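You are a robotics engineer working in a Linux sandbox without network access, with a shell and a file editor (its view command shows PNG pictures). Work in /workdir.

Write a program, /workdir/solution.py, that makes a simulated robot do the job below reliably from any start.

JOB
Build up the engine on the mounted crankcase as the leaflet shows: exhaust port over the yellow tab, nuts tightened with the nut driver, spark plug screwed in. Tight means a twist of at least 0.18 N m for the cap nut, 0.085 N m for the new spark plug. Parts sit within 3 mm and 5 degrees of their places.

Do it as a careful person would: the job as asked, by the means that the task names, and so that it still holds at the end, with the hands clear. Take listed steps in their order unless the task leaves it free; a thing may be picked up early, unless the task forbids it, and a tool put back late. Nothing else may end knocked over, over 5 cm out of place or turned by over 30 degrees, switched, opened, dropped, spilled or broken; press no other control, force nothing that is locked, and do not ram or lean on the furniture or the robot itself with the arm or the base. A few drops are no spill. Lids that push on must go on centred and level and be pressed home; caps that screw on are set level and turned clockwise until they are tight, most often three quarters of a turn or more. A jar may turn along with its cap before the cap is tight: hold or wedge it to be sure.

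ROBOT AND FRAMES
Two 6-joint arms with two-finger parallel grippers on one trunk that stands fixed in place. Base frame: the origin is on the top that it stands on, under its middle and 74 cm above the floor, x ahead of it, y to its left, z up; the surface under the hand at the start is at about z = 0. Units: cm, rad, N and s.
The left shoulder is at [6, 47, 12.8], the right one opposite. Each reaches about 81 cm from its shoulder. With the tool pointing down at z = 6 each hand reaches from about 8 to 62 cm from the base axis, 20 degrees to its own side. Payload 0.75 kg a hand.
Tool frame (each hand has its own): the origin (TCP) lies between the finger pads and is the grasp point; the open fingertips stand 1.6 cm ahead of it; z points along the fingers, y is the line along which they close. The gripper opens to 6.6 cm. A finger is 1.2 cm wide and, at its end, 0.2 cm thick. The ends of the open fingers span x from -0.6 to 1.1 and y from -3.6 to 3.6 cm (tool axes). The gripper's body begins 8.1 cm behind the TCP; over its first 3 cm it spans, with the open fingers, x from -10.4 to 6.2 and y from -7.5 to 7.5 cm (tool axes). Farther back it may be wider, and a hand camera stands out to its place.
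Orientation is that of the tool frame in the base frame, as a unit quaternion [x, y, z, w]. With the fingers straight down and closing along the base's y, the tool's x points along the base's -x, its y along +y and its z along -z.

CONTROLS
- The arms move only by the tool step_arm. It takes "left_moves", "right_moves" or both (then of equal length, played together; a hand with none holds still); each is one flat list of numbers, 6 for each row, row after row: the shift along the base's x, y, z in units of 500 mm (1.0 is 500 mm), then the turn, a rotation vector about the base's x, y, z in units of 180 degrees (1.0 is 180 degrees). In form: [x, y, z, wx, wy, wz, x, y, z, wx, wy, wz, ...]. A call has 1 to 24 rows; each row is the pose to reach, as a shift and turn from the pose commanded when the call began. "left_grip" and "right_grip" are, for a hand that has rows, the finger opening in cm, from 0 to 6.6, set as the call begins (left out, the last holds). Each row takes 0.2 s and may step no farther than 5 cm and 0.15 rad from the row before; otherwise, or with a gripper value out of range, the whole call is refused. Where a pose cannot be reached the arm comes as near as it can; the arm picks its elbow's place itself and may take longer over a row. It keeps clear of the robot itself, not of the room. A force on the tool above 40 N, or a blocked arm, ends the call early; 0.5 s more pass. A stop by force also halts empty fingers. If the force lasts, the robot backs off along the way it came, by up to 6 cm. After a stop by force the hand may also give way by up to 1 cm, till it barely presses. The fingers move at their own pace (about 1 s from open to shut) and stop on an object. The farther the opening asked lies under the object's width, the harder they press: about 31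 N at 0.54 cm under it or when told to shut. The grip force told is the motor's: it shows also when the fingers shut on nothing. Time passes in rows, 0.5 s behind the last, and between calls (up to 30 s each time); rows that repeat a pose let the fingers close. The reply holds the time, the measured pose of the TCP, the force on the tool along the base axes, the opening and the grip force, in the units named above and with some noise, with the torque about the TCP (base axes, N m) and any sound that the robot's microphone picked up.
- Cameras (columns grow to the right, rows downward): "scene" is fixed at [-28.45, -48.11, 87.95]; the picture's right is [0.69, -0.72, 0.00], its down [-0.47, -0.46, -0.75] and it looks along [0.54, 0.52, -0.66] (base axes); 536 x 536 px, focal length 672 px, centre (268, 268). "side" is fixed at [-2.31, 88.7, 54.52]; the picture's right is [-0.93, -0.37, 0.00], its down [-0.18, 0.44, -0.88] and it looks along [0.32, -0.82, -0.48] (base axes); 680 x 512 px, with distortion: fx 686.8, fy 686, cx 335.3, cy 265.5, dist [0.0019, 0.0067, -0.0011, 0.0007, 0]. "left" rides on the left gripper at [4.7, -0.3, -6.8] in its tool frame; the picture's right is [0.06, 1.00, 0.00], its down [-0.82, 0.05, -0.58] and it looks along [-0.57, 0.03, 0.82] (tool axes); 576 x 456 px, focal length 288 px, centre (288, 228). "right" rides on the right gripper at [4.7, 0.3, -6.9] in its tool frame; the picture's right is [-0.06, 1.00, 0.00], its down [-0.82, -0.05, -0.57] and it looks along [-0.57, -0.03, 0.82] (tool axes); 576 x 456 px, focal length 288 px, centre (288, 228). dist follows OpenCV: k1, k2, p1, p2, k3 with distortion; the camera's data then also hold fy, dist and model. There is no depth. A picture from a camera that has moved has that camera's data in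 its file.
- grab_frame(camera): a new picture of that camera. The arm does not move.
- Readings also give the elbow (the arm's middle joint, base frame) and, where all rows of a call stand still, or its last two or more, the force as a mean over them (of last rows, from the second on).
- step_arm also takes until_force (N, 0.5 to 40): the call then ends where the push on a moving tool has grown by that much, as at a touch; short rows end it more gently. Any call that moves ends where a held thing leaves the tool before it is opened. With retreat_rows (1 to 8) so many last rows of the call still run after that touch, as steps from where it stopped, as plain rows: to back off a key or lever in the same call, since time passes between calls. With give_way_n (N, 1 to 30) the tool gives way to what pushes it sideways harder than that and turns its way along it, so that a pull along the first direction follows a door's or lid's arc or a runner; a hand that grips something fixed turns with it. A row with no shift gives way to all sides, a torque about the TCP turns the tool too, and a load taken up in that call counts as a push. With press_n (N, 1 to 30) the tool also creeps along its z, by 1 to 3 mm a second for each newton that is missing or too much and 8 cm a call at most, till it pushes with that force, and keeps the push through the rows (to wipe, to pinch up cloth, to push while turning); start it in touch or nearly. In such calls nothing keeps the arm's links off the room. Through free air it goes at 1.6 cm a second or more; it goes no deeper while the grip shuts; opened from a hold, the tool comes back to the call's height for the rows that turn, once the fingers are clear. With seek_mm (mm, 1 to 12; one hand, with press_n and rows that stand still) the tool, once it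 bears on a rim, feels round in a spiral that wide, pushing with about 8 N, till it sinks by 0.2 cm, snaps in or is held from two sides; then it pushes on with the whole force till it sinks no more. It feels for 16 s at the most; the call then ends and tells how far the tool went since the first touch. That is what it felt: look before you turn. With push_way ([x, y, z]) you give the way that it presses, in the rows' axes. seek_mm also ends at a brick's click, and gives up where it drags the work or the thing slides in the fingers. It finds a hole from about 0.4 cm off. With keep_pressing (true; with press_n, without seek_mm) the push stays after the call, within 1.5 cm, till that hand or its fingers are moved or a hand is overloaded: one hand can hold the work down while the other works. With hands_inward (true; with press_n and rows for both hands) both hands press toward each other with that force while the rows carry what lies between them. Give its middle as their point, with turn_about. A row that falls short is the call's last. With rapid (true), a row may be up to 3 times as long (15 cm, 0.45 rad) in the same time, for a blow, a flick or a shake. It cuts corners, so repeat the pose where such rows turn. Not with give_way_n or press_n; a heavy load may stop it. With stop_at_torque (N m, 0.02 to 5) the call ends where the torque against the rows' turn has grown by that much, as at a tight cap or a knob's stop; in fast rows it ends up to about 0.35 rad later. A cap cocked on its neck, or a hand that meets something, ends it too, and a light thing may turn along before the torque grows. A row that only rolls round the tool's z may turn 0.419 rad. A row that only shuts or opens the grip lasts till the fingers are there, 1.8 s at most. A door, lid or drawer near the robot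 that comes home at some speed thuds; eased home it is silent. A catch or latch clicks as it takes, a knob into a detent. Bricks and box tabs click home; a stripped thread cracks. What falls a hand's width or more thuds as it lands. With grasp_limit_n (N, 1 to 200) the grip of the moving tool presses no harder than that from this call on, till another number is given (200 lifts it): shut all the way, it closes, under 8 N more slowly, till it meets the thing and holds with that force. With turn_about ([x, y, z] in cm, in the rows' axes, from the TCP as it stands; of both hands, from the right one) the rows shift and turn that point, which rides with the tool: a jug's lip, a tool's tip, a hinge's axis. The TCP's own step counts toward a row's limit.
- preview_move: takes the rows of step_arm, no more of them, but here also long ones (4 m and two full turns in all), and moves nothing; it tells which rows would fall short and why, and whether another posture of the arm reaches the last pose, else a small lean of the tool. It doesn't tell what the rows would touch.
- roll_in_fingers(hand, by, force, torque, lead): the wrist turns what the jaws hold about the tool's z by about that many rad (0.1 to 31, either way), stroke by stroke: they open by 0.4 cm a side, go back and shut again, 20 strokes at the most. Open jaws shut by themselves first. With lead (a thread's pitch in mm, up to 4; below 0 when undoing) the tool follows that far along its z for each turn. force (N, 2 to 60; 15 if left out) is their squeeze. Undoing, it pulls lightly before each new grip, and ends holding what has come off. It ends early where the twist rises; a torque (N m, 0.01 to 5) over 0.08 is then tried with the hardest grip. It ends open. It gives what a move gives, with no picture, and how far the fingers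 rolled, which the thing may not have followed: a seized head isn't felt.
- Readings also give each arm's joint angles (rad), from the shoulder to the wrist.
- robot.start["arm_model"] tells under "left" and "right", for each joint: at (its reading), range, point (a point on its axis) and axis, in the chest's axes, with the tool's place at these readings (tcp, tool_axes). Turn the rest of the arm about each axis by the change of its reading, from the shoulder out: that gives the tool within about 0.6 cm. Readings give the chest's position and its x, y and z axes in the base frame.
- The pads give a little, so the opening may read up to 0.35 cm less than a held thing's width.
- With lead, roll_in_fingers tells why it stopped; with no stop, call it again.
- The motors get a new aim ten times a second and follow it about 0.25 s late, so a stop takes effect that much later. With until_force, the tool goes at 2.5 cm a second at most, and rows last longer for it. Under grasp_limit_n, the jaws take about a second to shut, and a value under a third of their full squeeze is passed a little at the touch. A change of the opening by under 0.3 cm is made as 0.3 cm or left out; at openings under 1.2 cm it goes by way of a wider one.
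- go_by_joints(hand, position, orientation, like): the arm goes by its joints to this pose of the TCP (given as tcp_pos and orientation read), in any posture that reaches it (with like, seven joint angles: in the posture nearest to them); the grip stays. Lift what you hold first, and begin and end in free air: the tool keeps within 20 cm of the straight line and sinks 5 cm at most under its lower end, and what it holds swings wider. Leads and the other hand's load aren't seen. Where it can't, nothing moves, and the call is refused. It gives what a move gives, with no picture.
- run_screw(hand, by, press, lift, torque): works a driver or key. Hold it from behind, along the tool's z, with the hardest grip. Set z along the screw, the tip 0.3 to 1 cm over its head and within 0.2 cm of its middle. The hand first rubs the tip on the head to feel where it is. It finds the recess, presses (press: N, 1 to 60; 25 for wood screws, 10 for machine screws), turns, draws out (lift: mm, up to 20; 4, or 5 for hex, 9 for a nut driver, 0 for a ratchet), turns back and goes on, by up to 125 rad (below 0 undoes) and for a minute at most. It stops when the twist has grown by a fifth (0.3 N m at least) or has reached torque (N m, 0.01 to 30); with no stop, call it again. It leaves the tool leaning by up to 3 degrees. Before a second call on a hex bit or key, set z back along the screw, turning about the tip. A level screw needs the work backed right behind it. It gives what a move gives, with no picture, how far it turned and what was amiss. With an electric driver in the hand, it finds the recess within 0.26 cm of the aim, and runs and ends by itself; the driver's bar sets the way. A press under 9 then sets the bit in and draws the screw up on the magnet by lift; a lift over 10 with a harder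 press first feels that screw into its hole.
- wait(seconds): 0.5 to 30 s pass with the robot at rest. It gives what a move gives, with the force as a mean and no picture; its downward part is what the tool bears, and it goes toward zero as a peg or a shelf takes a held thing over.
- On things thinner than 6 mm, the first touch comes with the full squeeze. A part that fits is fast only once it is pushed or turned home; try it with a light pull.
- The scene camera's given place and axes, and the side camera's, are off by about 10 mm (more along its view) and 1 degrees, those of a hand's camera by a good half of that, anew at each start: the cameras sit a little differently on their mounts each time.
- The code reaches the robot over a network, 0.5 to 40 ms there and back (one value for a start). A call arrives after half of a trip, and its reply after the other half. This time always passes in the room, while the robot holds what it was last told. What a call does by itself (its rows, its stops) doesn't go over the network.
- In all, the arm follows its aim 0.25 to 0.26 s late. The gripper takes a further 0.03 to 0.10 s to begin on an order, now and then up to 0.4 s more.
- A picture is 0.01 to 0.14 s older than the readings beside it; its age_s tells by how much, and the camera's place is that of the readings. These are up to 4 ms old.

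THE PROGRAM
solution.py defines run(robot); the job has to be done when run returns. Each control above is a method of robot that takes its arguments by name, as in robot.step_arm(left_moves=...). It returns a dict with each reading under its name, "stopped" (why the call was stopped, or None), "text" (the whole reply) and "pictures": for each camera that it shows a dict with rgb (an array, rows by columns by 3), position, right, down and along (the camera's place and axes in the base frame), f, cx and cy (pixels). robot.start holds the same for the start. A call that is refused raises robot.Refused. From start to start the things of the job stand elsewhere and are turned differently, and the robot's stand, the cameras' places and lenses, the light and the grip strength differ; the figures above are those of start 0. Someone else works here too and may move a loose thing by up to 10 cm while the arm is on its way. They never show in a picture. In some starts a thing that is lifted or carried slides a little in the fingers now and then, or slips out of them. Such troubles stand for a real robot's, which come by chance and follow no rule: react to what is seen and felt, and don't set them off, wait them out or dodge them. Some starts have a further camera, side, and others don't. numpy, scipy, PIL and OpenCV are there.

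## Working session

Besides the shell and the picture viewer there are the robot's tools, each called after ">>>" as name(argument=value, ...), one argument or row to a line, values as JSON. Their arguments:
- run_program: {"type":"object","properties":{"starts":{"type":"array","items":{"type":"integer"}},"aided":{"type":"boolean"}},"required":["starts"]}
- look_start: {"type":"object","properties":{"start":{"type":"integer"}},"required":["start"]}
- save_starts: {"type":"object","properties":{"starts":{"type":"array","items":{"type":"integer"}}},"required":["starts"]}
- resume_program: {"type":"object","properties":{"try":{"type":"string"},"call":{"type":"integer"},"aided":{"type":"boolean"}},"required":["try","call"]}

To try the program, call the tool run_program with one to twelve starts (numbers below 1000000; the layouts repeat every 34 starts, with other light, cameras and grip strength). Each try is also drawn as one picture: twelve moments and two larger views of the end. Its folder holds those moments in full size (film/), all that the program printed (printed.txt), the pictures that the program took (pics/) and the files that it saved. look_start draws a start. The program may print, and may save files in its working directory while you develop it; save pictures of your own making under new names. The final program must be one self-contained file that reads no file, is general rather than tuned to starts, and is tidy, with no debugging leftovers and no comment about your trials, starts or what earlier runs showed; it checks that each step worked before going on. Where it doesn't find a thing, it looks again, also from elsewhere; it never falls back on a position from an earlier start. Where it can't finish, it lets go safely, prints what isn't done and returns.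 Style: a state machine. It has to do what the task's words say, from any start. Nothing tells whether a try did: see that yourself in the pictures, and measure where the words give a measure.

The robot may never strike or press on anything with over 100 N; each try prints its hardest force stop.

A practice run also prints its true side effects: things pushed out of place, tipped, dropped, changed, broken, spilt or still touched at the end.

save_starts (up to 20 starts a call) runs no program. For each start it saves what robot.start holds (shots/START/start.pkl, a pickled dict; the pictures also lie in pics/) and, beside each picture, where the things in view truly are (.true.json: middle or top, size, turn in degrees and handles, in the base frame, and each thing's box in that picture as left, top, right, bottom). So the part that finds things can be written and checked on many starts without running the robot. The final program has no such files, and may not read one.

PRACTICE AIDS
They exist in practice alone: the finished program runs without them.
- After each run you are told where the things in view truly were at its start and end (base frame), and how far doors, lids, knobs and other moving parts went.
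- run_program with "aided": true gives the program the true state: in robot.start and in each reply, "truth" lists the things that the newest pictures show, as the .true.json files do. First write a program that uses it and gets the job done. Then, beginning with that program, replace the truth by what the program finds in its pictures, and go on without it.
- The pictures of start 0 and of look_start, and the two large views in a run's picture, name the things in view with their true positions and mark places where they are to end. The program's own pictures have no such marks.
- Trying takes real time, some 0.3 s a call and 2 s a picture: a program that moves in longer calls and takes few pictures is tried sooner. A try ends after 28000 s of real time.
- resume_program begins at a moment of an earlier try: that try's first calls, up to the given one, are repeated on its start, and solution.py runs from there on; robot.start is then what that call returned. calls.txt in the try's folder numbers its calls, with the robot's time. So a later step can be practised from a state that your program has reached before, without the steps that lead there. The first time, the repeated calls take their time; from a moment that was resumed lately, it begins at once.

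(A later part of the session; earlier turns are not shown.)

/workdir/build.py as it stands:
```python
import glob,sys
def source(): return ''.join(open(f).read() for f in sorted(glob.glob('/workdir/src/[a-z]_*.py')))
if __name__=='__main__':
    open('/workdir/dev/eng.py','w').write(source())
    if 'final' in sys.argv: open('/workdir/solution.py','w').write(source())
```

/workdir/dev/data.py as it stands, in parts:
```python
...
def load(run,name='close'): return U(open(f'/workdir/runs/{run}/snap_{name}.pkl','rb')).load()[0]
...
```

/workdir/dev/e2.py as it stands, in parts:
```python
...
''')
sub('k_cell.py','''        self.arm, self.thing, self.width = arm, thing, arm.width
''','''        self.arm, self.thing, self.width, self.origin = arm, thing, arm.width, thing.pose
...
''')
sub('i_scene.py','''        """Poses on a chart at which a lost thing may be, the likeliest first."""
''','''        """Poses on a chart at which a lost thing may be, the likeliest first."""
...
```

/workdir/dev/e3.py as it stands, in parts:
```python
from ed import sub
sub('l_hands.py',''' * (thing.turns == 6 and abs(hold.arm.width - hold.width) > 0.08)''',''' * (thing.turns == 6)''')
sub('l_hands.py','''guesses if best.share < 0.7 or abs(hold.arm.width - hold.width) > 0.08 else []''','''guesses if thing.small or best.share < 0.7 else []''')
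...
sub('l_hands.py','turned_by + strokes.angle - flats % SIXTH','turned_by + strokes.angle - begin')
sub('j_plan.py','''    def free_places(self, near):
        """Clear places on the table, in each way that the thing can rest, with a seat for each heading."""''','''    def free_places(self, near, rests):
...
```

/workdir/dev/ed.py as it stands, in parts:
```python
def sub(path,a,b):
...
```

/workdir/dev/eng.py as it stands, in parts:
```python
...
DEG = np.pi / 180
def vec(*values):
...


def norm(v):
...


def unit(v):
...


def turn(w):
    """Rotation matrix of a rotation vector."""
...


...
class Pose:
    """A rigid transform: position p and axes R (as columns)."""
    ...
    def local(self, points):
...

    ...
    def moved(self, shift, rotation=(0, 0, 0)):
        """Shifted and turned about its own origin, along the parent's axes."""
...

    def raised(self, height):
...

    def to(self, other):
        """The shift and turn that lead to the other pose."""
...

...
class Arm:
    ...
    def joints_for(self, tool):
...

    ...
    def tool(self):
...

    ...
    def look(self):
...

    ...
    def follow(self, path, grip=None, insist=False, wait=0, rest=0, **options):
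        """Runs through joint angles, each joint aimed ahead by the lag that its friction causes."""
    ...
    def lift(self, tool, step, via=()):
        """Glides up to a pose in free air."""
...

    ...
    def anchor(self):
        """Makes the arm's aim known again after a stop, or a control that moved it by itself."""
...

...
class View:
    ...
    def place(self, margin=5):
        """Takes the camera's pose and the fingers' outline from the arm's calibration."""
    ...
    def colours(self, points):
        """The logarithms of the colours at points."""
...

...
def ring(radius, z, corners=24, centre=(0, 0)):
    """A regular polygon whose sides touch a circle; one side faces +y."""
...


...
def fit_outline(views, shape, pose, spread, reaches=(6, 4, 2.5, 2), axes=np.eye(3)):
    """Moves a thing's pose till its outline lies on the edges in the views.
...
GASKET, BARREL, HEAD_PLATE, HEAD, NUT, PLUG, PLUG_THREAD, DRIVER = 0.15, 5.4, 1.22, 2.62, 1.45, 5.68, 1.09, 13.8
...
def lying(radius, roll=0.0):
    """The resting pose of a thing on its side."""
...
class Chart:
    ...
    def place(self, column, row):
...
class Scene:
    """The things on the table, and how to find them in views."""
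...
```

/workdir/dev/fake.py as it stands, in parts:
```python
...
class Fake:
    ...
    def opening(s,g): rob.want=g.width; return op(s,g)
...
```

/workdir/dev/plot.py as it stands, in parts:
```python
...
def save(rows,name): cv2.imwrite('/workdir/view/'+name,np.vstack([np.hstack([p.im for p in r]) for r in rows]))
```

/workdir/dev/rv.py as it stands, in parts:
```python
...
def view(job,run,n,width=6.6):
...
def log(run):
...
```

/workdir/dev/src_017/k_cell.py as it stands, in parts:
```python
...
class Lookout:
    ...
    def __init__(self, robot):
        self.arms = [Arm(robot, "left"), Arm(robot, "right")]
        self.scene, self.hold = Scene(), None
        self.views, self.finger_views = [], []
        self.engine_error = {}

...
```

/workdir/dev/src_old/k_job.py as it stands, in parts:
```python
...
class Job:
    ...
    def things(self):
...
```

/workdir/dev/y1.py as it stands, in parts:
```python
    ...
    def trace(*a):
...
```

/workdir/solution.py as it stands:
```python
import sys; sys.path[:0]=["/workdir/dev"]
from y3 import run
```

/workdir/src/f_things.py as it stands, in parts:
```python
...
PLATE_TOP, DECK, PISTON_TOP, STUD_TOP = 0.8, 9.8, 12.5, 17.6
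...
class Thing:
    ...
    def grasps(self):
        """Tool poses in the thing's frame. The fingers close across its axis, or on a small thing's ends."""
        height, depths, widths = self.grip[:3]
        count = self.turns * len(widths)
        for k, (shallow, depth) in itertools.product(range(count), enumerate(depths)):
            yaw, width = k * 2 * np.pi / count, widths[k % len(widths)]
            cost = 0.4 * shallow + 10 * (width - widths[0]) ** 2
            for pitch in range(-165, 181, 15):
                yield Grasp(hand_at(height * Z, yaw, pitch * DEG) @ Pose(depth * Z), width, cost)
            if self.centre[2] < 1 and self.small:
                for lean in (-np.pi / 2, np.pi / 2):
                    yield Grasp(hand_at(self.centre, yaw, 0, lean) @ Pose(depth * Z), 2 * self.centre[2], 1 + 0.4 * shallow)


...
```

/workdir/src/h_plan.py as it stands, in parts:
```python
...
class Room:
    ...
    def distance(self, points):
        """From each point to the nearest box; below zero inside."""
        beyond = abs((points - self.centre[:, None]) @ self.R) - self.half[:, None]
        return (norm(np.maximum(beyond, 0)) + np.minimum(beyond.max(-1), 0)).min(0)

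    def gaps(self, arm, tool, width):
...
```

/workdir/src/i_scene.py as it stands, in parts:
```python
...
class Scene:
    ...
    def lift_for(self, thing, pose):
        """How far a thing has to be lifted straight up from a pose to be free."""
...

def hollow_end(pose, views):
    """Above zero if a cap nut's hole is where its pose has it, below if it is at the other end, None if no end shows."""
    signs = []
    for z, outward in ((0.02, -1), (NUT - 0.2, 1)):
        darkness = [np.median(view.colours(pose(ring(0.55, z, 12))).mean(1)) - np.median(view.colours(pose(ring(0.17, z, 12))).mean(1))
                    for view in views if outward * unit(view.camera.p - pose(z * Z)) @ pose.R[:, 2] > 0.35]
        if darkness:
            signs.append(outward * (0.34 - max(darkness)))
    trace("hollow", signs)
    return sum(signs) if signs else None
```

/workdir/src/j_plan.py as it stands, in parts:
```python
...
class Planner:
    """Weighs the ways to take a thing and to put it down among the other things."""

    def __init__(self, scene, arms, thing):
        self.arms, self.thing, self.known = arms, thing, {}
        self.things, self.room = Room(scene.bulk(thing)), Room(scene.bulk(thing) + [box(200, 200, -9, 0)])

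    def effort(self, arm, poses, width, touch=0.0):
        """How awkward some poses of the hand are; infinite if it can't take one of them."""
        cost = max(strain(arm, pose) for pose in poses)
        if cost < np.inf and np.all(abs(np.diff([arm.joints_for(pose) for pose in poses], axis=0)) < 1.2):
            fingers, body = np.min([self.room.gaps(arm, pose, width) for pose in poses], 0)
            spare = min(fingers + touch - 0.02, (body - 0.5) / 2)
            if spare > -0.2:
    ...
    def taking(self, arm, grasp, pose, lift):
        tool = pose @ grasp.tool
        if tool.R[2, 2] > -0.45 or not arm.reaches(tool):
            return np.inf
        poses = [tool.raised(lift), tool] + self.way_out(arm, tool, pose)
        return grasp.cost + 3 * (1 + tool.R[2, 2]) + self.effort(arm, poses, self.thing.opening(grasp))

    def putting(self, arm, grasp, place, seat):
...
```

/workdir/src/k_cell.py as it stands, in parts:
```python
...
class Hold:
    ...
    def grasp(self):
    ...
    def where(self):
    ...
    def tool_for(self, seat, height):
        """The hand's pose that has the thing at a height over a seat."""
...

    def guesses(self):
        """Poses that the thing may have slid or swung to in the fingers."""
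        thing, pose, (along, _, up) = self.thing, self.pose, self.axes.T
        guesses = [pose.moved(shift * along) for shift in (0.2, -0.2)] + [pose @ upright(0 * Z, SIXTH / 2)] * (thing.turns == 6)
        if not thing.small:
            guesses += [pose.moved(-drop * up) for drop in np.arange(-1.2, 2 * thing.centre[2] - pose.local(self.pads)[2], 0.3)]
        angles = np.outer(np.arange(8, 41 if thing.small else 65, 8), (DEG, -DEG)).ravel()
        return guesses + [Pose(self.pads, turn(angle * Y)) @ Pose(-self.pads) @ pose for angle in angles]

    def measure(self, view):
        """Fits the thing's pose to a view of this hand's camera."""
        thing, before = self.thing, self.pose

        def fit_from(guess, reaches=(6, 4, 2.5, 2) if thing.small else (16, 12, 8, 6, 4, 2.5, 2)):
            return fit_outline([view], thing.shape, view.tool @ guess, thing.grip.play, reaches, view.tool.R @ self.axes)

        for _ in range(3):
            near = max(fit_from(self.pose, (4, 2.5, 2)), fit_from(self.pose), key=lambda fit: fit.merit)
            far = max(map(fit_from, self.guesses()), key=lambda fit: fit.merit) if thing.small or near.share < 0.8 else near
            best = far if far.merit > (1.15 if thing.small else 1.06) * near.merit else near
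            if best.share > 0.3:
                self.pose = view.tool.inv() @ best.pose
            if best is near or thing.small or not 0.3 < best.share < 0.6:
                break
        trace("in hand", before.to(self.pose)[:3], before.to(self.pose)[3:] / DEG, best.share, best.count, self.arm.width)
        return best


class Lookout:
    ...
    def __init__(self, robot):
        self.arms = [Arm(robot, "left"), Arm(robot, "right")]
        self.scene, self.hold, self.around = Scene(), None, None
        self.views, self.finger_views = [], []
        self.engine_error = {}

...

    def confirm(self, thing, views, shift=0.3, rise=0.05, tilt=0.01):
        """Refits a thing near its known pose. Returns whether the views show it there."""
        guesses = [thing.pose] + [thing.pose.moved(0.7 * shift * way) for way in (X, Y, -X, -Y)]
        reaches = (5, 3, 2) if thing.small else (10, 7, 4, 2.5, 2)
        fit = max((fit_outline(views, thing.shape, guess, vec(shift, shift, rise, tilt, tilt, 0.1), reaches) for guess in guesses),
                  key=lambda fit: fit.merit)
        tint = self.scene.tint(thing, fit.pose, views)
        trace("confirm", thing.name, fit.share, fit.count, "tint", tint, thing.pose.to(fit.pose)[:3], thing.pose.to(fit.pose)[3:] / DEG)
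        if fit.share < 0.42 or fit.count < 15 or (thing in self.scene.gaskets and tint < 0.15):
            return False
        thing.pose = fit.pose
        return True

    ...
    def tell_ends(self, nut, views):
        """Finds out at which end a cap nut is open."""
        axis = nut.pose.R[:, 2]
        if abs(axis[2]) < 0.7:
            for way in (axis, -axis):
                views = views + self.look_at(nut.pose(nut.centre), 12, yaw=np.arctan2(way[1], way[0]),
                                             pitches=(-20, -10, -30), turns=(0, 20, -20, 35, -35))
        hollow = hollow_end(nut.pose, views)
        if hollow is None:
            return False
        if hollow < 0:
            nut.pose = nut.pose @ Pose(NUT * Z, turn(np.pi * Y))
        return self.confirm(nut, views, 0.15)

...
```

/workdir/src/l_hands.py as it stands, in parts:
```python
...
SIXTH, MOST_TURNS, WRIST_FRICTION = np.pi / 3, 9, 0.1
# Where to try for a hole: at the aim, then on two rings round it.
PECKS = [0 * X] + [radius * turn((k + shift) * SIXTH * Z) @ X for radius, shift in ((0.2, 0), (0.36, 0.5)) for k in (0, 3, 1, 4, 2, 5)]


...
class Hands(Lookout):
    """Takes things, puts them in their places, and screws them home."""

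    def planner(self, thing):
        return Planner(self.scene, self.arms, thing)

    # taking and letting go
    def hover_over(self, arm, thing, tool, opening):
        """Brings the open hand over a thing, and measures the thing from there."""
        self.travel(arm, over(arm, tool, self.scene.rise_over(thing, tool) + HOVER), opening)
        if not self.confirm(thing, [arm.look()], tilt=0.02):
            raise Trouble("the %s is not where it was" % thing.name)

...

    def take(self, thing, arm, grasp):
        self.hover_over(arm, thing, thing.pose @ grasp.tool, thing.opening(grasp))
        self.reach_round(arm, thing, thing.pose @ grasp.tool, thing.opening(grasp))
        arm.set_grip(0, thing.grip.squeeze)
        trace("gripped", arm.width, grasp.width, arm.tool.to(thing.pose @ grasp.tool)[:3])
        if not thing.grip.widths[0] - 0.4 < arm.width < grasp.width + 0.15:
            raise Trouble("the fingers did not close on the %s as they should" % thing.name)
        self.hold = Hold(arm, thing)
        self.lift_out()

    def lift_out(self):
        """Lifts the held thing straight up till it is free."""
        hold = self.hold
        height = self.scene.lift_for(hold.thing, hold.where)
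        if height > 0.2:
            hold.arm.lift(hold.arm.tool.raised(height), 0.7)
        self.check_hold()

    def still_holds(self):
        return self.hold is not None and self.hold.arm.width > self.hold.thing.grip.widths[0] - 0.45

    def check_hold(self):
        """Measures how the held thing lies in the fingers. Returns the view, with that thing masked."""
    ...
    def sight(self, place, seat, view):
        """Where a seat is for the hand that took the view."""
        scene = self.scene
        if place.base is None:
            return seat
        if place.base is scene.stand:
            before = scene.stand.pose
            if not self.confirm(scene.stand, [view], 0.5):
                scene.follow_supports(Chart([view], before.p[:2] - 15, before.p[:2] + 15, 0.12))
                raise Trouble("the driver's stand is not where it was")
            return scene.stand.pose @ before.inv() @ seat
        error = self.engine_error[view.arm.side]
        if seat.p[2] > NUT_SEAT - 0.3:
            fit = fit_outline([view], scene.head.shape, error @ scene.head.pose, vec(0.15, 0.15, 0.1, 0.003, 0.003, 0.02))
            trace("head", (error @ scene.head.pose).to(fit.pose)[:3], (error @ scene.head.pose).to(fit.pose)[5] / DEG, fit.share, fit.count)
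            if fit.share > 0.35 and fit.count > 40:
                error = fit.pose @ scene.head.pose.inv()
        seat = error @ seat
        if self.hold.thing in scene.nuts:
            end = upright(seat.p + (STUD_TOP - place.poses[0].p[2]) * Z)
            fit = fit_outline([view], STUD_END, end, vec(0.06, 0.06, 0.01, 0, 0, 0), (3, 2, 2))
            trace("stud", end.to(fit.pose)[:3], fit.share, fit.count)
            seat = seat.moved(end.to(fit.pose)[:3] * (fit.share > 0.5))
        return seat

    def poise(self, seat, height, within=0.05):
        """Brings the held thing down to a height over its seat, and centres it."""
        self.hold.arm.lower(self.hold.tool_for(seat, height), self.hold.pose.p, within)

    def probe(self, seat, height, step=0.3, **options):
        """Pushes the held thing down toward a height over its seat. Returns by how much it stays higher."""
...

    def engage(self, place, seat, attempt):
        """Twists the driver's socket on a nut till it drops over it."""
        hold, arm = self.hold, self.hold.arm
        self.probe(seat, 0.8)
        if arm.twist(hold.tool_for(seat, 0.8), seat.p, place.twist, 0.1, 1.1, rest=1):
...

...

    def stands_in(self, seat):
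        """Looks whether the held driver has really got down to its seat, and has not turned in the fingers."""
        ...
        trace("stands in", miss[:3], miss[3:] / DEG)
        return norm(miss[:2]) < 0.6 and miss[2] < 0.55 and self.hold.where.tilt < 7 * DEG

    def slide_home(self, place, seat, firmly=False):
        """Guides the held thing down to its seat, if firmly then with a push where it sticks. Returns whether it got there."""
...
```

```bash
cd /workdir; cat src/m_job.py; cat dev/y2.py
```

```text
# ----------------------------------------------------------------------------- the job

# A step puts a thing in a place. With a torque it is then screwed down, by so much travel, till it is that tight.
Step = collections.namedtuple("Step", "words thing place torque travel", defaults=(0.0, 0.0))
NUT_TORQUE, NUT_START = 0.18, STUD_TOP - 0.2
PLUG_TORQUE, PLUG_START, PLUG_TRAVEL = 0.085, 0.7, 0.5
TRIES = 7


def leaflet_steps(scene):
    steps = []
    for part, height, count in ((scene.gaskets[0], DECK, 4), (scene.barrel, BARREL_SEAT, 1),
                                (scene.gaskets[1], HEAD_SEAT - GASKET, 4), (scene.head, HEAD_SEAT, 4)):
        place = Place(scene.crankcase, seats_round(height * Z, count), STUD_TOP - height, Hands.slip_on)
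        steps.append(Step("fit the " + part.name, part, place))
    for nut, stud in zip(scene.nuts, STUDS):
        place = Place(scene.crankcase, seats_round(np.r_[stud, NUT_START], 24), 0.25, Hands.start_thread, 45 * DEG)
        steps.append(Step("start " + nut.name, nut, place))
    for nut in scene.nuts:
        place = Place(nut, seats_round(0 * Z, 6), NUT, Hands.engage, 60 * DEG)
        steps.append(Step("tighten " + nut.name, scene.driver, place, NUT_TORQUE, NUT_START - NUT_SEAT))
    place = Place(scene.stand, seats_round(STAND_FLOOR * Z, 6), STAND_TOP - STAND_FLOOR, Hands.peck)
    steps.append(Step("put the driver back", scene.driver, place))
    place = Place(scene.head, seats_round((HEAD - PLUG_START) * Z, 24), PLUG_START, Hands.slip_on)
    return steps + [Step("screw in the spark plug", scene.plug, place, PLUG_TORQUE, PLUG_TRAVEL)]


class Job:
    """The state machine: each state is a method that returns the next state."""

    def __init__(self, robot):
        self.hands, self.refused = Hands(robot), robot.Refused
        self.scene = self.hands.scene
        self.steps, self.left_out = leaflet_steps(self.scene), []
        self.target, self.failures, self.tight = None, 0, False

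    @property
    def step(self):
        return self.steps[0]

    def run(self, state):
        while state:
            trace("==", state.__name__, self.steps and self.step.words)
            try:
                state = state()
            except (Trouble, self.refused) as trouble:
                print("Trouble: %s." % trouble)
                trace("TROUBLE", trouble)
                self.failures += 1
                state = self.recover if self.failures < TRIES + 3 else self.report

    def survey(self):
        self.hands.survey()
        self.hands.measure_crankcase()
        return self.find

    def find(self):
        thing = self.step.thing
        return self.decide if thing.pose is not None and self.hands.inspect(thing) else self.search

    def search(self):
        self.hands.search(self.step.thing)
        return self.decide

    def decide(self):
        """The thing has just been seen: is it in its place, and tight?"""
        thing, place = self.step.thing, self.step.place
        seat = min(place.seats(), key=lambda seat: norm(seat.to(thing.pose)[3:]))
        miss, square = seat.to(thing.pose), thing.turns == 4
        trace("off seat", miss[:3], miss[3:] / DEG)
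        if norm(miss[:2]) > 0.6 or not -0.6 - self.step.travel < miss[2] < (0.45 if square else 0.65) \
                or thing.pose.tilt > 7 * DEG or (square and abs(miss[5]) > 8 * DEG):
            return self.take
        if self.step.torque and not self.tight:
            return self.screw
        thing.pose = upright(seat.p - self.step.travel * Z, seat.yaw if square else thing.pose.yaw)
        if place.base in self.scene.nuts:
            place.base.pose = thing.pose
        return self.advance

    def advance(self):
        done = self.steps.pop(0)
        print("Done: %s." % done.words)
        self.failures, self.tight = 0, False
        if not self.steps:
            return self.finish
        return self.decide if self.step.thing is done.thing else self.find

    def take(self):
        thing, place = self.step.thing, self.step.place
        planner, lift = self.hands.planner(thing), self.scene.lift_for(thing, thing.pose)
        plan, self.target = planner.transfer(thing.pose, place, lift), place
        if plan is None:
            self.failures += 1
            plan = planner.relay(thing.pose, place, lift) if self.failures < TRIES else None
            if plan is None:
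                raise Trouble("no hand can take the %s as it lies" % thing.name)
            self.target = Place(None, [plan.seat])
        trace("plan", plan.arm.side, plan.cost, plan.grasp.width, plan.grasp.cost, "tilts", *(np.arccos(-(p @ plan.grasp.tool).R[2, 2]) / DEG for p in (thing.pose, plan.seat)), self.target is place)
        self.hands.take(thing, plan.arm, plan.grasp)
        return self.put

    def put(self):
        arm = self.hands.put(self.target)
        if self.failures >= TRIES and self.target is not self.step.place:
            return self.give_up
        return self.check(arm) if self.target is self.step.place else self.find

    def check(self, arm):
        return self.decide if self.hands.confirm(self.step.thing, [arm.look()], 0.2, 0.3, 0.03) else self.find

    def screw(self):
        step = self.step
        arm = self.hands.screw(step.thing, step.place.seats()[0].raised(-step.travel), step.torque)
        self.tight = True
        return self.check(arm)

    def recover(self):
        """Gets the hands into a known state, and chooses how to go on."""
        hands, hold = self.hands, self.hands.hold
        for arm in hands.arms:
            arm.anchor()
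        if hands.still_holds():
            hands.lift_out()
            fits = hands.planner(hold.thing).best_seat(hold.arm, hold.grasp, self.target)[0] < np.inf
            return self.put if fits and self.failures < TRIES and self.failures % 3 else self.set_down
        if hold:
            near = min([hold.origin, *self.target.seats()], key=lambda pose: norm(pose.to(hold.where)))
            hold.thing.pose = near if norm(near.to(hold.where)[:2]) < 1.5 else upright(hold.where.p * (1, 1, 0))
        if hands.around:
            hands.let_go()
        if self.failures >= TRIES or not self.steps:
            return self.give_up
        return self.find if hands.engine_error else self.survey

    def set_down(self):
        """Puts the held thing back where it lay, else on the table, if need be just as it hangs in the fingers."""
        hold, thing = self.hands.hold, self.hands.hold.thing
        planner, hanging = self.hands.planner(thing), Pose(R=pointing_down(0)) @ hold.pose
        hanging = hanging.raised(0.3 - min(hanging(thing.points)[:, 2].min(), -TIP_Z))
        choices = itertools.chain([] if self.scene.rim(thing, hold.origin) else [[hold.origin]],
                                  *(planner.free_places(hold.where.p, rests) for rests in (thing.rests, [hanging])))
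        for place in map(planner.stop_at, choices):
            if planner.best_seat(hold.arm, hold.grasp, place)[0] < np.inf:
                self.target = place
                return self.put
        raise Trouble("there is no place to set down the %s" % thing.name)

    def give_up(self):
        """Only a driver that won't go back into its stand does not end the job."""
        if not self.steps or self.step.place.base is not self.scene.stand:
            return self.finish
        self.left_out.append(self.steps.pop(0))
        self.failures = 0
        return self.find

    def finish(self):
        for arm in self.hands.arms:
            self.hands.park(arm)
        return self.report

    def report(self):
        words = [step.words for step in self.left_out + self.steps]
        print("Not done: %s." % "; ".join(words) if words else "The engine is built.")


def run(robot):
    job = Job(robot)
    job.run(job.survey)
"""experiment: ways into the nut and the stand"""
from y1 import *
import y1
G={}
def pattern(E,kind):
    """rows of (dx,dy,tiltx,tilty,yaw) and the overshoot"""
    D=E.DEG
    def wig(n,a,per): return a*D*np.sin(2*np.pi*np.arange(1,n+1)/per)
    def spiral(n,r,loops,r0=0):
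        s=np.arange(1,n+1)/n; rad=(r0+(r-r0)*s)*np.minimum(1,(1-s)*n/3); return rad*np.cos(2*np.pi*loops*s),rad*np.sin(2*np.pi*loops*s)
    z=np.zeros
    if kind=='B': n=12; return np.c_[z(n),z(n),z(n),z(n),-np.arange(1,n+1)*5*D],.4
    if kind=='C': n=20; return np.c_[np.c_[spiral(n,.22,2.2,.05)],z(n),z(n),wig(n,9,5)],.4
    if kind=='D': n=20; return np.c_[z(n),z(n),z(n),z(n),wig(n,12,20/3)],.4
    if kind=='E': n=20; return np.c_[np.c_[spiral(n,.2,2.2,.12)],z(n),z(n),wig(n,9,5)],.7
    if kind=='G': n=40; return np.c_[np.c_[spiral(n,.38,3.4,.08)],z(n),z(n),wig(n,9,5)],.3
    if kind=='H': n=20; return np.c_[z(n),z(n),np.c_[spiral(n,3.5*D,1.7,3*D)],wig(n,7,5)],.4
    if kind=='S': n=20; return np.c_[np.c_[spiral(n,.4,2.2,.1)],z(n),z(n),wig(n,9,5)],.25
def rub(E,H,seat,height,rows):
    hold,arm=H.hold,H.hold.arm; base=seat.raised(height)
    path=[arm.joints_for(base.moved([r[0],r[1],0],r[2:])@hold.pose.inv()) for r in rows]
    st=arm.follow(path,rest=1,rapid=True)
    if st: arm.anchor()
    return bool(st)
def fresh(E,H,place,seat,direct=False):
    H.hold.arm.lift(H.hold.tool_for(seat,place.depth+E.HOVER),.5)
    before=H.hold.pose; planned,view=H.carry(place); seat=H.sight(place,planned,view)
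    ch=before.to(H.hold.pose); E.trace('XCH',ch[:3],ch[3:]/E.DEG)
    return seat,view
def xnut(H,place,seat,attempt):
    E=G['E']; hold=H.hold; k=H.scene.nuts.index(place.base)
    if k not in G['done']:
        G['done'].add(k); order='CDEGH'; order=order[k:]+order[:k]+'B'
        for i,kind in enumerate(order):
            seat,view=fresh(E,H,place,seat)
            fit=E.fit_outline([view],place.base.shape,seat,E.vec(.1,.1,.03,0,0,.05),(4,3,2,2)); d=seat.to(fit.pose)
            direct=(i+k)%2==1 and fit.share>.4
            if direct: seat=seat.moved(d[:3]*(1,1,0))
            for h in(1.,.45): H.poise(seat,place.depth+h)
            rows,over=pattern(E,kind); height=1.17-over
            z0=H.probe(seat,height)+height; st=rub(E,H,seat,height,rows); z1=hold.where.p[2]-seat.p[2]; f1=hold.arm.force[2]
            if kind=='B': seat=seat@E.upright(0*E.Z,-60*E.DEG)
            z2=H.probe(seat,.3)+.3
            R=hold.arm.tool.R
            E.trace('XNUT',k,kind,int(direct),'z',z0,z1,z2,'f',f1,'stop',int(st),'fit',d[:3],d[5]/E.DEG,fit.share,fit.count,'end',seat.to(hold.where)[:2],'pitch',np.arcsin(R[2,0])/E.DEG,'y',R[:2,1],hold.arm.side)
        seat,view=fresh(E,H,place,seat)
        for h in(1.,.45): H.poise(seat,place.depth+h)
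    return E.Hands.engage(H,place,seat,attempt)
def xstand(H,place,seat,attempt):
    E=G['E']; hold=H.hold; arm=hold.arm
    if 'stand' not in G['done']:
        G['done'].add('stand')
        for aside in E.PECKS[:7]:
            aim=seat.moved(aside)
            arm.glide(hold.tool_for(aim,place.depth+.35),.4,[hold.tool_for(E.Pose(np.r_[hold.where.p[:2],seat.p[2]],seat.R),place.depth+.35)]); H.poise(aim,place.depth+.35)
            S=[]
            for deep in(.3,.6,.9):
                S.append(H.probe(aim,place.depth-deep))
                if S[-1]>.25: break
            E.trace('XPECK',aside[:2],np.array(S),seat.to(hold.where)[:2],'f',arm.force[2])
        for i,kind in enumerate('SHSH'):
            seat,view=fresh(E,H,place,seat); E.trace('XSTAND truth',[(t['centre'],t['yaw']) for t in getattr(H.arms[0].robot,'last_truth',[]) if 'stand' in t['name']])
            off=.25*np.array([np.cos(i*2+G['n']),np.sin(i*2+G['n']),0])*(i>1); aim=seat.moved(off)
            for h in(1.,.45): H.poise(aim,place.depth+h)
            rows,over=pattern(E,kind); height=place.depth-.3
            z0=H.probe(aim,height)+height; st=rub(E,H,aim,height,rows); z1=hold.where.p[2]-seat.p[2]; z2=H.probe(aim,place.depth-.7)+place.depth-.7
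            E.trace('XHOLE',kind,off[:2],'z',z0,z1,z2,'stop',int(st),'end',seat.to(hold.where)[:2],'pitch',np.arcsin(arm.tool.R[2,0])/E.DEG)
        seat,view=fresh(E,H,place,seat); E.trace('XSTAND truth',[(t['centre'],t['yaw']) for t in getattr(H.arms[0].robot,'last_truth',[]) if 'stand' in t['name']])
        for h in(1.,.45): H.poise(seat,place.depth+h)
    return E.Hands.peck(H,place,seat,attempt)
def install(E,job,n=0):
    G.update(E=E,done=set(),n=n)
    for i,st in enumerate(job.steps):
        if st.place.entry is E.Hands.engage:
            st.place.entry=xnut
            if st.place.base is not job.scene.nuts[3]: job.steps[i]=st._replace(torque=0.,travel=0.)
        if st.place.entry is E.Hands.peck: st.place.entry=xstand
def run(robot):
    E,job,rob,state=start(robot); limits(E,job,rob,85,5); install(E,job,int(100*robot.start["left_tcp_pos"][0]))
    try: job.run(getattr(job,state))
    except TimeUp: rob.trace('TIME UP')
    except Exception: rob.trace(traceback.format_exc()); raise
```

```bash
cd /workdir; cat dev/w20.py; cat dev/w21.py; cat dev/ed.py; cat dev/harness.py; cat dev/fake.py
```

```text
from rv import *
nut=Scene().nuts[0]; ims=[]
for run,n,V,pose,signs,yaw in pickle.load(open('/tmp/lying.pkl','rb')):
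    out=[]; F=[]
    for p in(pose,pose@Pose(NUT*Z,turn(np.pi*Y))):
        f=max((fit_outline(V,nut.shape,p@Pose(s*Z),vec(.15,.15,.05,.01,.01,.1),(5,3,2)) for s in(-.3,0,.3)),key=lambda f:f.merit); F.append(f)
        feats=[]
        for z,outward in((0.02,-1),(NUT-.03,1)):
            S=[v for v in V if outward*unit(v.camera.p-f.pose(z*Z))@f.pose.R[:,2]>.35]
            inner=np.r_[ring(.1,z,6),ring(.24,z,12)]
            feats.append(max([abs(v.colours(f.pose(inner))-np.median(v.colours(f.pose(ring(.5 if outward<0 else .33,z,12))),0)).mean() for v in S],default=np.nan))
        out.append('%.0f/%.2f h %.2f d %.2f'%(f.count,f.share,*feats))
    b=max(F,key=lambda f:f.merit)
    print(run,n,len(V),np.round(signs,2),' | '.join(out),'ratio %.2f'%(F[0].merit/F[1].merit))
    S=sorted(V,key=lambda v:unit(v.camera.p-b.pose.p)@b.pose.R[:,2]); ims.append(np.vstack([draw(S[0],nut.shape,b.pose,150,dots=False),draw(S[-1],nut.shape,b.pose,150,dots=False)]))
while len(ims)%10: ims.append(0*ims[0])
cv2.imwrite('/workdir/view/a.png',np.vstack([np.hstack(ims[k:k+10]) for k in range(0,len(ims),10)]))
from rv import *
nut=Scene().nuts[0]; ims=[]; rows=[]
for run,n,V,pose,signs,tilt in pickle.load(open('/tmp/ends.pkl','rb')):
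    if 60<tilt<120: continue
    P=[pose,pose@Pose(NUT*Z,turn(np.pi*Y))]
    if (pose.R[2,2]>0)!=(tilt<90): P=P[::-1]
    out=[]
    for p in P:
        f=fit_outline(V,nut.shape,p,vec(.15,.15,.05,.01,.01,.1),(5,3,2)); feats=[]
        for z,outward in((0.02,-1),(NUT-.03,1)):
            S=[v for v in V if outward*unit(v.camera.p-f.pose(z*Z))@f.pose.R[:,2]>.35]
            inner=np.r_[ring(.1,z,6),ring(.24,z,12)]
            if S: feats.append(max([abs(v.colours(f.pose(inner))-np.median(v.colours(f.pose(ring(.5 if outward<0 else .33,z,12))),0)).mean() for v in S]))
        out+=[f.merit,feats[0] if feats else np.nan]
    rows.append((run,n,tilt,out[0]/out[2],out[1],out[3],signs[0],pose.tilt/DEG))
A=np.array([r[2:] for r in rows]); up=A[:,0]<90
print(len(A),'upright: ratio',np.percentile(A[up,1],[0,5,50,95]),'d',np.percentile(A[up,2],[5,50,95,100]),'h(wrong)',np.percentile(A[up,3],[5,50,95,100]),'old',np.percentile(abs(A[up,4]),[0,5,50]))
for r in rows:
    if r[2]>90 or r[3]<1.05 or r[4]>.2 or r[5]>.4 or abs(r[6])<.12: print(r[:3],np.round(r[3:],2))
def sub(path,a,b):
    path='/workdir/src/'+path
    s=open(path).read(); assert s.count(a)==1,(path,s.count(a),a); open(path,'w').write(s.replace(a,b))
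"""development harness: call counting, tracing, snapshots"""
import sys,os,pickle,time,importlib.util,traceback,json,gzip
import numpy as np
np.set_printoptions(suppress=True,linewidth=200,precision=2)
sys.path[:0]=['/workdir','/workdir/dev']
class Proxy:
    def __init__(s,robot,n=0): s._r=robot; s.start=robot.start; s.Refused=robot.Refused; s.n=n; s.truth={}; s.t=robot.start.get('time',0); s.f=open('log.txt','w'); s.note(robot.start); s.t0=time.time()
    def note(s,o):
        s.t=o.get('time',s.t)
        if o.get('truth'): s.last_truth=o['truth']
    def __getattr__(s,name):
        fn=getattr(s._r,name)
        def call(**a):
            s.n+=1; o=fn(**a); s.note(o)
            if name not in('step_arm','grab_frame','go_by_joints') or o.get('stopped') or 'press_n' in a:
                extra=[l for l in o['text'].split('\n') if not l.startswith(('left','right','chest','time'))]
                s.trace('  >',name,{k:v for k,v in a.items() if 'moves' not in k},'|',o.get('stopped'),'|',' '.join(extra)[:400])
            elif 'sound' in o['text']: s.trace('  > sound',[l for l in o['text'].split('\n') if 'sound' in l])
            return o
        return call
    def trace(s,*a):
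        print('[%d %.0fs]'%(s.n,s.t),*[round(float(x),3) if isinstance(x,(float,np.floating)) else x for x in a],file=s.f,flush=True)
def load_module():
    import build,types
    m=types.ModuleType('eng'); sys.modules['eng']=m; src=build.source(); open('eng_used.py','w').write(src); exec(compile(src,os.path.abspath('eng_used.py'),'exec'),m.__dict__); return m
def snapshot(job,rob,name):
    for a in job.arms: a.robot=None
    try: pickle.dump((job,rob.n),open(f'snap_{name}.pkl','wb'))
    finally:
        for a in job.arms: a.robot=rob
    rob.trace('SNAP',name,'call',rob.n,'real %.0f'%(time.time()-rob.t0))
def restore(robot,path):
    job,n=pickle.load(open(path,'rb')); rob=Proxy(robot,n)
    for a in job.arms: a.robot=rob
    return job,rob
def start_number(): return int(os.getcwd().split('start')[-1].split('_')[0].split('/')[0])
def true_things(n):
    import glob
    T={}
    for f in glob.glob(f'/workdir/shots/{n%34}/pics/*.true.json'):
        for t in json.load(open(f))['things']: T[t['name'],tuple(t['centre'])]=t
    return list(T.values())

def record_moves(E):
    """log each play for the friction model"""
    play=E.Arm.play; f=open('moves.pkl','wb')
    def p(s,aims,grip=None,**o):
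        q0=s.q.copy(); a0=s.ideal_joints(s.aim); r=play(s,aims,grip,**o)
        pickle.dump(dict(side=s.side,n=s.robot.n,q0=q0,a0=a0,aims=np.array([s.ideal_joints(a) for a in aims]),q=s.q.copy(),stop=r,opt=o,grip=grip,width=s.width,force=s.force,moment=s.reply[s.side+'_moment']),f); f.flush(); return r
    E.Arm.play=p
"""kinematic mock of the robot, to shake out the code paths"""
from v3 import *
import os
class Refused(Exception): pass
class Fake:
    Refused=Refused
    def __init__(s,arms):
        s.A={a.side:a for a in arms}; s.t=0; s.n=0; s.w={'left':6.6,'right':6.6}; s.job=None; s.strokes=0; s.M=0
        s.aim={k:Pose((30,47*(1 if k=='left' else -1),32),pointing_down(0)) for k in s.A}; s.q={k:a.ideal_joints(s.aim[k]) for k,a in s.A.items()}; s.start=s.reply(); s.start['pictures']={k:s.pic(k) for k in s.A}; s.low=99
    def pic(s,k):
        c=s.A[k].ideal_pose(s.q[k])@s.A[k].mount
        return dict(rgb=np.zeros((456,576,3),np.uint8),position=c.p,right=c.R[:,0],down=c.R[:,1],along=c.R[:,2])
    def reply(s,stop=None):
        o=dict(stopped=stop,text='',time=s.t)
        for k,a in s.A.items():
            q=s.q[k]; o.update({k+'_joint angles':np.insert(q,2,0),k+'_tcp_pos':a.ideal_pose(q).p,k+'_width':s.w[k],k+'_moment':[0,0,s.M],k+'_wrist_force':[0,0,0]})
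        return o
    def goto(s,k,aim):
        a=s.A[k]; want=a.ideal_joints(aim); lo,hi=a.lag_band(s.q[k]); s.q[k]=np.clip(s.q[k],want-hi,want-lo); s.aim[k]=aim
        if np.any(want<JOINT_LOW-.12) or np.any(want>JOINT_HIGH+.12) or norm(a.ideal_pose(want).p-aim.p)>.05: print('   out of reach',k,want,s.job.steps and s.job.step.words)
    def grab_frame(s,camera): s.t+=.3; return dict(pictures={camera:s.pic(camera)})
    def go_by_joints(s,hand,position,orientation,like): s.goto(hand,Pose(position,Rotation.from_quat(orientation).as_matrix())); s.t+=1; return s.reply()
    def step_arm(s,**a):
        k='left' if 'left_moves' in a else 'right'; rows=np.reshape(a[k+'_moves'],(-1,6))*vec(50,50,50,np.pi,np.pi,np.pi); base=last=s.aim[k]; m=3 if a.get('rapid') else 1; s.n+=1
        assert 1<=len(rows)<=24
        if k+'_grip' in a: s.w[k]=a[k+'_grip'] or s.want-.05; s.M=0 if a[k+'_grip'] else s.M
        if a.get('grasp_limit_n')==200 and a.get(k+'_grip')==0: s.M=.5
        for i,r in enumerate(rows):
            p=base.moved(r[:3],r[3:]); d=last.to(p); last=p; s.t+=.2
            if norm(d[:3])>5*m or norm(d[3:])>.15*m: raise Refused('row too long')
            if norm(s.A[k].ideal_joints(p)-s.A[k].ideal_joints(s.aim[k]))>.7: print('   jump',s.job.steps and s.job.step.words,s.A[k].ideal_joints(p),s.A[k].ideal_joints(s.aim[k]))
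            s.goto(k,p)
            if 'stop_at_torque' in a and i>3 and s.turn(d[5]): return s.reply('torque')
        s.t+=.5; return s.reply()
    def turn(s,a):
        s.strokes-=a
        if s.strokes>36: s.strokes=0; return True
def go(run,verbose=False):
    sc,arms=build_scene(run)
    for a in arms: a.friction=FRICTION_LAG.copy(); a.bias=np.zeros(3)
    rob=Fake(arms); job=rob.job=Job(rob); H=job.hands
    for a,b in zip(H.arms,arms): a.calibration=b.calibration; a.mount=b.mount
    for a,b in zip(job.scene.things,sc.things): a.pose=b.pose
    H.engine_error={'left':Pose(),'right':Pose()}
    op=Thing.opening
    def opening(s,g): rob.want=g.width; return op(s,g)
    Thing.opening=opening
    tk=Hands.take
    def take(s,th,arm,g): rob.want=g.width; return tk(s,th,arm,g)
    saved=(E.fit_outline,Scene.locate,Scene.tint,E.hollow_end,Hands.resists_pull)
    E.fit_outline=lambda v,s,p,*a:Fit(p,.8,100); Scene.locate=lambda s,th,c,n=3:Fit(th.pose,.8,100); Scene.tint=lambda *a:1; E.hollow_end=lambda *a:1; Hands.resists_pull=lambda s:True
    L=[]; E.trace=(lambda *a:print('%.0f'%rob.t,*a)) if verbose else (lambda *a:L.append(a))
    E.print=lambda *a:print('  ',*a) if not a[0].startswith('Done') else None
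    if os.environ.get('X'): __import__(os.environ['X']).install(E,job)
    t0=time.time(); job.run(job.find); print(run,'sim %.0f calls %d cpu %.0f'%(rob.t,rob.n,time.time()-t0),flush=True)
    E.fit_outline,Scene.locate,Scene.tint,E.hollow_end,Hands.resists_pull=saved; Thing.opening=op
if __name__=='__main__':
    for run in RUNS[int(sys.argv[1]):int(sys.argv[2])]: go(run,len(sys.argv)>3)
```

```bash
cd /workdir/dev; python3 ../build.py; cat > w22.py <<'EOF'
from rv import *
nut=Scene().nuts[0]
def feats(p,V):
    f=max((fit_outline(V,nut.shape,p@Pose(s*Z),vec(.15,.15,.05,.01,.01,.1),(5,3,2)) for s in((-.3,0,.3) if abs(p.R[2,2])<.7 else (0,))),key=lambda f:f.merit); o=[f.merit]
    for z,outward in((0.02,-1),(NUT-.03,1)):
        S=[v for v in V if outward*unit(v.camera.p-f.pose(z*Z))@f.pose.R[:,2]>.35]
        inner=np.r_[ring(.1,z,6),ring(.24,z,12)]
        o.append(max([abs(v.colours(f.pose(inner))-np.median(v.colours(f.pose(ring(.5 if outward<0 else .33,z,12))),0)).mean() for v in S],default=0))
    return o
R=[]
for run,n,V,pose,signs,yaw in pickle.load(open('/tmp/lying.pkl','rb')):
    P=[pose,pose@Pose(NUT*Z,turn(np.pi*Y))]; F=[feats(p,V) for p in P]
    sc=[2*np.log(f[0])+1.5*max(f[1]-.4,0)-2*max(f[2]-.1,0) for f in F]
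    if sc[1]>sc[0]: F=F[::-1]
    R.append((1,*F[0],*F[1])); print(run,n,np.round(F,2).tolist(),np.round(sc,2))
for run,n,V,pose,signs,tilt in pickle.load(open('/tmp/ends.pkl','rb')):
    if 60<tilt<120: continue
    P=[pose,pose@Pose(NUT*Z,turn(np.pi*Y))]
    if (pose.R[2,2]>0)!=(tilt<90): P=P[::-1]
    F=[feats(p,V) for p in P]; R.append((2*(tilt>90),*F[0],*F[1]))
np.save('/tmp/ends.npy',np.array(R))
EOF
timeout 550 python3 w22.py; cat > w23.py <<'EOF'
import numpy as np,itertools
np.set_printoptions(precision=2,suppress=True,linewidth=160)
R=np.load('/tmp/ends.npy'); out=[]
print(R[R[:,0]==2])
for a,h0,b,d0 in itertools.product((0,.5,1,1.5,2,3),(.2,.3,.4,.5,.6,.7,.8),(0,.5,1,2,3),(.1,.2,.3,.4)):
    s=lambda f:2*np.log(f[:,0])+a*np.maximum(f[:,1]-h0,0)-b*np.maximum(f[:,2]-d0,0)
    m=s(R[:,1:4])-s(R[:,4:7]); out.append((m.min(),a,h0,b,d0,*[m[R[:,0]==k].min() for k in range(3)]))
print(np.array(sorted(out)[::-1][:12]))
EOF
python3 w23.py
```

```text
017_start1 306 [[249.73, 0.54, 0.09], [241.34, 0.22, 0.45]] [11.25 10.27]
017_start8 205 [[240.63, 0.01, 0.06], [197.04, 0.31, 0.01]] [10.97 10.57]
018_start14 289 [[350.49, 0.68, 0.05], [274.19, 0.42, 0.32]] [12.14 10.83]
018_start14 321 [[237.28, 0.71, 0.04], [221.51, 0.29, 0.15]] [10.7 11.4]
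018_start14 337 [[259.34, 0.63, 0.04], [248.78, 0.28, 0.17]] [10.89 11.46]
018_start14 373 [[312.11, 0.81, 0.06], [242.23, 0.18, 0.36]] [12.09 10.47]
018_start14 407 [[280.86, 1.27, 0.04], [302.36, 0.46, 0.25]] [11.21 12.58]
018_start14 427 [[288.72, 1.35, 0.05], [301.21, 0.44, 0.29]] [12.76 11.09]
018_start25 244 [[300.93, 0.78, 0.04], [237.68, 0.34, 0.52]] [11.98 10.1 ]
018_start25 275 [[221.88, 1.02, 0.03], [175.56, 0.42, 0.41]] [ 9.75 11.73]
018_start30 203 [[313.01, 0.01, 0.04], [251.65, 0.26, 0.01]] [11.49 11.06]
018_start32 433 [[263.62, 0.76, 0.05], [181.53, 0.43, 0.2]] [11.68 10.24]
[[  2.   216.7    1.24   0.   113.38   0.     0.3 ]
 [  2.   205.68   1.21   0.   101.28   0.     0.43]]
[[0.17 3.   0.6  3.   0.4  0.17 0.18 3.22]
 [0.17 3.   0.6  3.   0.3  0.17 0.18 3.24]
 [0.17 3.   0.6  2.   0.4  0.17 0.17 3.22]
 [0.17 3.   0.6  2.   0.3  0.17 0.18 3.23]
 [0.17 3.   0.6  1.   0.3  0.17 0.18 3.23]
 [0.17 3.   0.5  3.   0.4  0.17 0.34 3.52]
 [0.17 3.   0.5  3.   0.3  0.17 0.4  3.54]
 [0.17 3.   0.5  2.   0.4  0.17 0.29 3.52]
 [0.17 3.   0.5  2.   0.3  0.17 0.4  3.53]
 [0.17 3.   0.5  1.   0.4  0.17 0.23 3.52]
 [0.17 3.   0.5  1.   0.3  0.17 0.33 3.53]
 [0.17 3.   0.5  0.5  0.4  0.17 0.21 3.52]]
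```

```bash
cd /workdir/dev; cat > e1.py <<'EOF'
from ed import sub
# 1
sub('k_cell.py','''    def guesses(self):
        """Poses that the thing may have slid or swung to in the fingers."""''','''    def guesses(self, lost):
        """Poses that the thing may have slid or swung to in the fingers; if it is lost, it may have slid all the way."""''')
sub('k_cell.py','''            guesses += [pose.moved(-drop * up) for drop in np.arange(-1.2, 2 * thing.centre[2] - pose.local(self.pads)[2], 0.3)]
''','''            room = 2 * thing.centre[2] - pose.local(self.pads)[2]
            guesses += [pose.moved(-drop * up) for drop in np.arange(-1.2, room if lost else min(room, 1.3), 0.3)]
''')
sub('k_cell.py','''            far = max(map(fit_from, self.guesses()), key=lambda fit: fit.merit) if thing.small or near.share < 0.8 else near
''','''            guesses = self.guesses(near.share < 0.45) if thing.small or near.share < 0.8 else []
            far = max(map(fit_from, guesses), key=lambda fit: fit.merit, default=near)
''')
# 2
sub('l_hands.py','''        hold = self.hold
        height = self.scene.lift_for(hold.thing, hold.where)
        if height > 0.2:
            hold.arm.lift(hold.arm.tool.raised(height), 0.7)
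        self.check_hold()
''','''        hold = self.hold
        for attempt in range(4):
            height = self.scene.lift_for(hold.thing, hold.where)
            if attempt and height < 0.7:
                return
            if height > 0.2:
                hold.arm.lift(hold.arm.tool.raised(height), 0.7)
            self.check_hold()
''')
# 3
sub('f_things.py','''        """Tool poses in the thing's frame. The fingers close across its axis, or on a small thing's ends."""''',
'''        """Tool poses in the thing's frame. The fingers close across its axis, or on a small thing's ends.

        A tall thing must not lean toward the camera, or it would hide its own tip.
        """''')
sub('f_things.py','for pitch in range(-165, 181, 15):','for pitch in range(-165, 1 if self.centre[2] > 5 else 181, 15):')
# 4
sub('l_hands.py','''# Where to try for a hole: at the aim, then on two rings round it.
PECKS = [0 * X] + [radius * turn((k + shift) * SIXTH * Z) @ X for radius, shift in ((0.2, 0), (0.36, 0.5)) for k in (0, 3, 1, 4, 2, 5)]
''','')
s=open('/workdir/src/l_hands.py').read(); a=s.index('    def engage('); b=s.index('    def stands_in(')
sub('l_hands.py',s[a:b],'''    def rub_in(self, seat, height, radius, twist):
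        """Presses the held driver on a rim and rubs it round in a spiral, twisting to and fro, so that it drops in."""
        hold, path = self.hold, []
        self.probe(seat, height)
        for share in np.arange(1, 21) / 20:
            aside = radius * (0.25 + 0.75 * share) * min(1, (1 - share) / 0.15) * turn(4.4 * np.pi * share * Z) @ X
            path.append(hold.arm.joints_for(hold.tool_for(seat.moved(aside, twist * np.sin(8 * np.pi * share) * Z), height)))
        if hold.arm.follow(path, rest=1, rapid=True):
            hold.arm.anchor()

    def engage(self, place, seat, attempt):
        """Works the driver's socket over a nut."""
        self.rub_in(seat, 0.77, 0.22 + 0.06 * attempt, (9 + 6 * attempt) * DEG)
        return self.probe(seat, 0.3) < 0.55 and self.probe(seat, 0.0) < 0.85 and self.stands_in(seat)

    def drop_in(self, place, seat, attempt):
        """Works the driver into the hole of its stand."""
        self.rub_in(seat, place.depth - 0.3, 0.4, 9 * DEG)
        return self.probe(seat, place.depth - 0.7) < 0.35 and self.slide_home(place, seat) and self.stands_in(seat)

''')
sub('l_hands.py','miss[2] < 0.55 and self.hold.where.tilt','miss[2] < 0.85 and self.hold.where.tilt')
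sub('m_job.py','NUT, Hands.engage, 60 * DEG)','NUT, Hands.engage, 20 * DEG)')
sub('m_job.py','Hands.peck)','Hands.drop_in)')
sub('l_hands.py','''            seat = seat.moved(end.to(fit.pose)[:3] * (fit.share > 0.5))
''','''            seat = seat.moved(end.to(fit.pose)[:3] * (fit.share > 0.5))
        if place.base in scene.nuts:
            fit = fit_outline([view], place.base.shape, seat, vec(0.1, 0.1, 0.03, 0, 0, 0.05), (4, 3, 2, 2))
            trace("nut", seat.to(fit.pose)[:3], seat.to(fit.pose)[5] / DEG, fit.share, fit.count)
            seat = seat.moved(seat.to(fit.pose)[:3] * (1, 1, 0) * (fit.share > 0.4))
''')
# 5
sub('h_plan.py','''        """From each point to the nearest box; below zero inside."""
        beyond = abs((points - self.centre[:, None]) @ self.R) - self.half[:, None]
        return (norm(np.maximum(beyond, 0)) + np.minimum(beyond.max(-1), 0)).min(0)
''','''        """From each point to the nearest box, or to the zone that the robot keeps clear round an arm's foot; below zero inside."""
        beyond = abs((points - self.centre[:, None]) @ self.R) - self.half[:, None]
        to_foot = norm(np.c_[points[:, 0] - 6, abs(points[:, 1]) - 47, np.maximum(points[:, 2] - 4, 0)]) - 12.3
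        return np.minimum((norm(np.maximum(beyond, 0)) + np.minimum(beyond.max(-1), 0)).min(0), to_foot)
''')
# 6
sub('j_plan.py','''    """Weighs the ways to take a thing and to put it down among the other things."""

    def __init__(self, scene, arms, thing):
        self.arms, self.thing, self.known = arms, thing, {}
''','''    """Weighs the ways to take a thing and to put it down among the other things. tried are hand poses used before."""

    def __init__(self, scene, arms, thing, tried):
        self.arms, self.thing, self.tried, self.known = arms, thing, tried, {}
''')
sub('j_plan.py','''        return grasp.cost + 3 * (1 + tool.R[2, 2]) + self.effort(arm, poses, self.thing.opening(grasp))
''','''        repeats = sum(norm(change[:3]) < 1.5 and norm(change[3:]) < 20 * DEG for change in map(tool.to, self.tried))
        return grasp.cost + 3 * (1 + tool.R[2, 2]) + 1.5 * repeats + self.effort(arm, poses, self.thing.opening(grasp))
''')
sub('l_hands.py','''    def planner(self, thing):
        return Planner(self.scene, self.arms, thing)
''','''    def __init__(self, robot):
        super().__init__(robot)
        self.around, self.tried = None, []

    def planner(self, thing):
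        return Planner(self.scene, self.arms, thing, self.tried)
''')
sub('k_cell.py','self.scene, self.hold, self.around = Scene(), None, None','self.scene, self.hold = Scene(), None')
sub('l_hands.py','''    def take(self, thing, arm, grasp):
        self.hover_over(''','''    def take(self, thing, arm, grasp):
        self.tried.append(thing.pose @ grasp.tool)
        self.hover_over(''')
sub('m_job.py','''        self.failures, self.tight = 0, False
        if not self.steps:''','''        self.failures, self.tight, self.hands.tried = 0, False, []
        if not self.steps:''')
# 7
sub('k_cell.py','def confirm(self, thing, views, shift=0.3, rise=0.05, tilt=0.01):','def confirm(self, thing, views, shift=0.3, rise=0.05, tilt=0.01, least=0.42):')
sub('k_cell.py','if fit.share < 0.42 or','if fit.share < least or')
sub('l_hands.py','''        if not self.confirm(thing, [arm.look()], tilt=0.02):''','''        if not self.confirm(thing, [arm.look()], tilt=0.02, least=0.3 if thing.small and thing.pose.p[2] < DECK else 0.42):''')
# 8
s=open('/workdir/src/i_scene.py').read(); a=s.index('def hollow_end(')
sub('i_scene.py',s[a:],'''def unevenness(pose, views, z, outward, radius):
    """How much the middle of one end of a cap nut differs from its rim, in the views that face that end."""
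    middle, rim = pose(np.r_[ring(0.1, z, 6), ring(0.24, z, 12)]), pose(ring(radius, z, 12))
    return max((abs(view.colours(middle) - np.median(view.colours(rim), 0)).mean() for view in views
                if outward * unit(view.camera.p - pose(z * Z)) @ pose.R[:, 2] > 0.35), default=0.0)


def right_way_round(nut, views):
    """A cap nut's pose, kept or turned end over end: the outline has to fit, and the hole must not be in the dome."""
    def score(fit):
        hole, dome = unevenness(fit.pose, views, 0.02, -1, 0.5), unevenness(fit.pose, views, NUT - 0.03, 1, 0.33)
        trace("end", fit.merit, hole, dome)
        return 2 * np.log(fit.merit + 1) + 3 * max(hole - 0.5, 0) - 2 * max(dome - 0.3, 0)

    along, spread = nut.pose.R[:, 2] * (1, 1, 0), vec(0.15, 0.15, 0.05, 0.01, 0.01, 0.1)
    fits = [max((fit_outline(views, nut.shape, pose.moved(shift * along), spread, (5, 3, 2)) for shift in (-0.3, 0, 0.3)),
                key=lambda fit: fit.merit) for pose in (nut.pose, nut.pose @ Pose(NUT * Z, turn(np.pi * Y)))]
    return max(fits, key=score).pose
''')
sub('k_cell.py','''        hollow = hollow_end(nut.pose, views)
        if hollow is None:
            return False
        if hollow < 0:
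            nut.pose = nut.pose @ Pose(NUT * Z, turn(np.pi * Y))
''','''        nut.pose = right_way_round(nut, views)
''')
EOF
python3 e1.py && python3 ../build.py && sed -i 's/E.hollow_end=lambda \*a:1/E.right_way_round=lambda n,v:n.pose/; s/E.hollow_end/E.right_way_round/g' fake.py && grep -n "RUNS" v3.py | head
```

```text
5:    job=load(run,'close' if run in RUNS[:15] else 'survey')
19:  for run in RUNS[int(sys.argv[1]):int(sys.argv[2])]:
```

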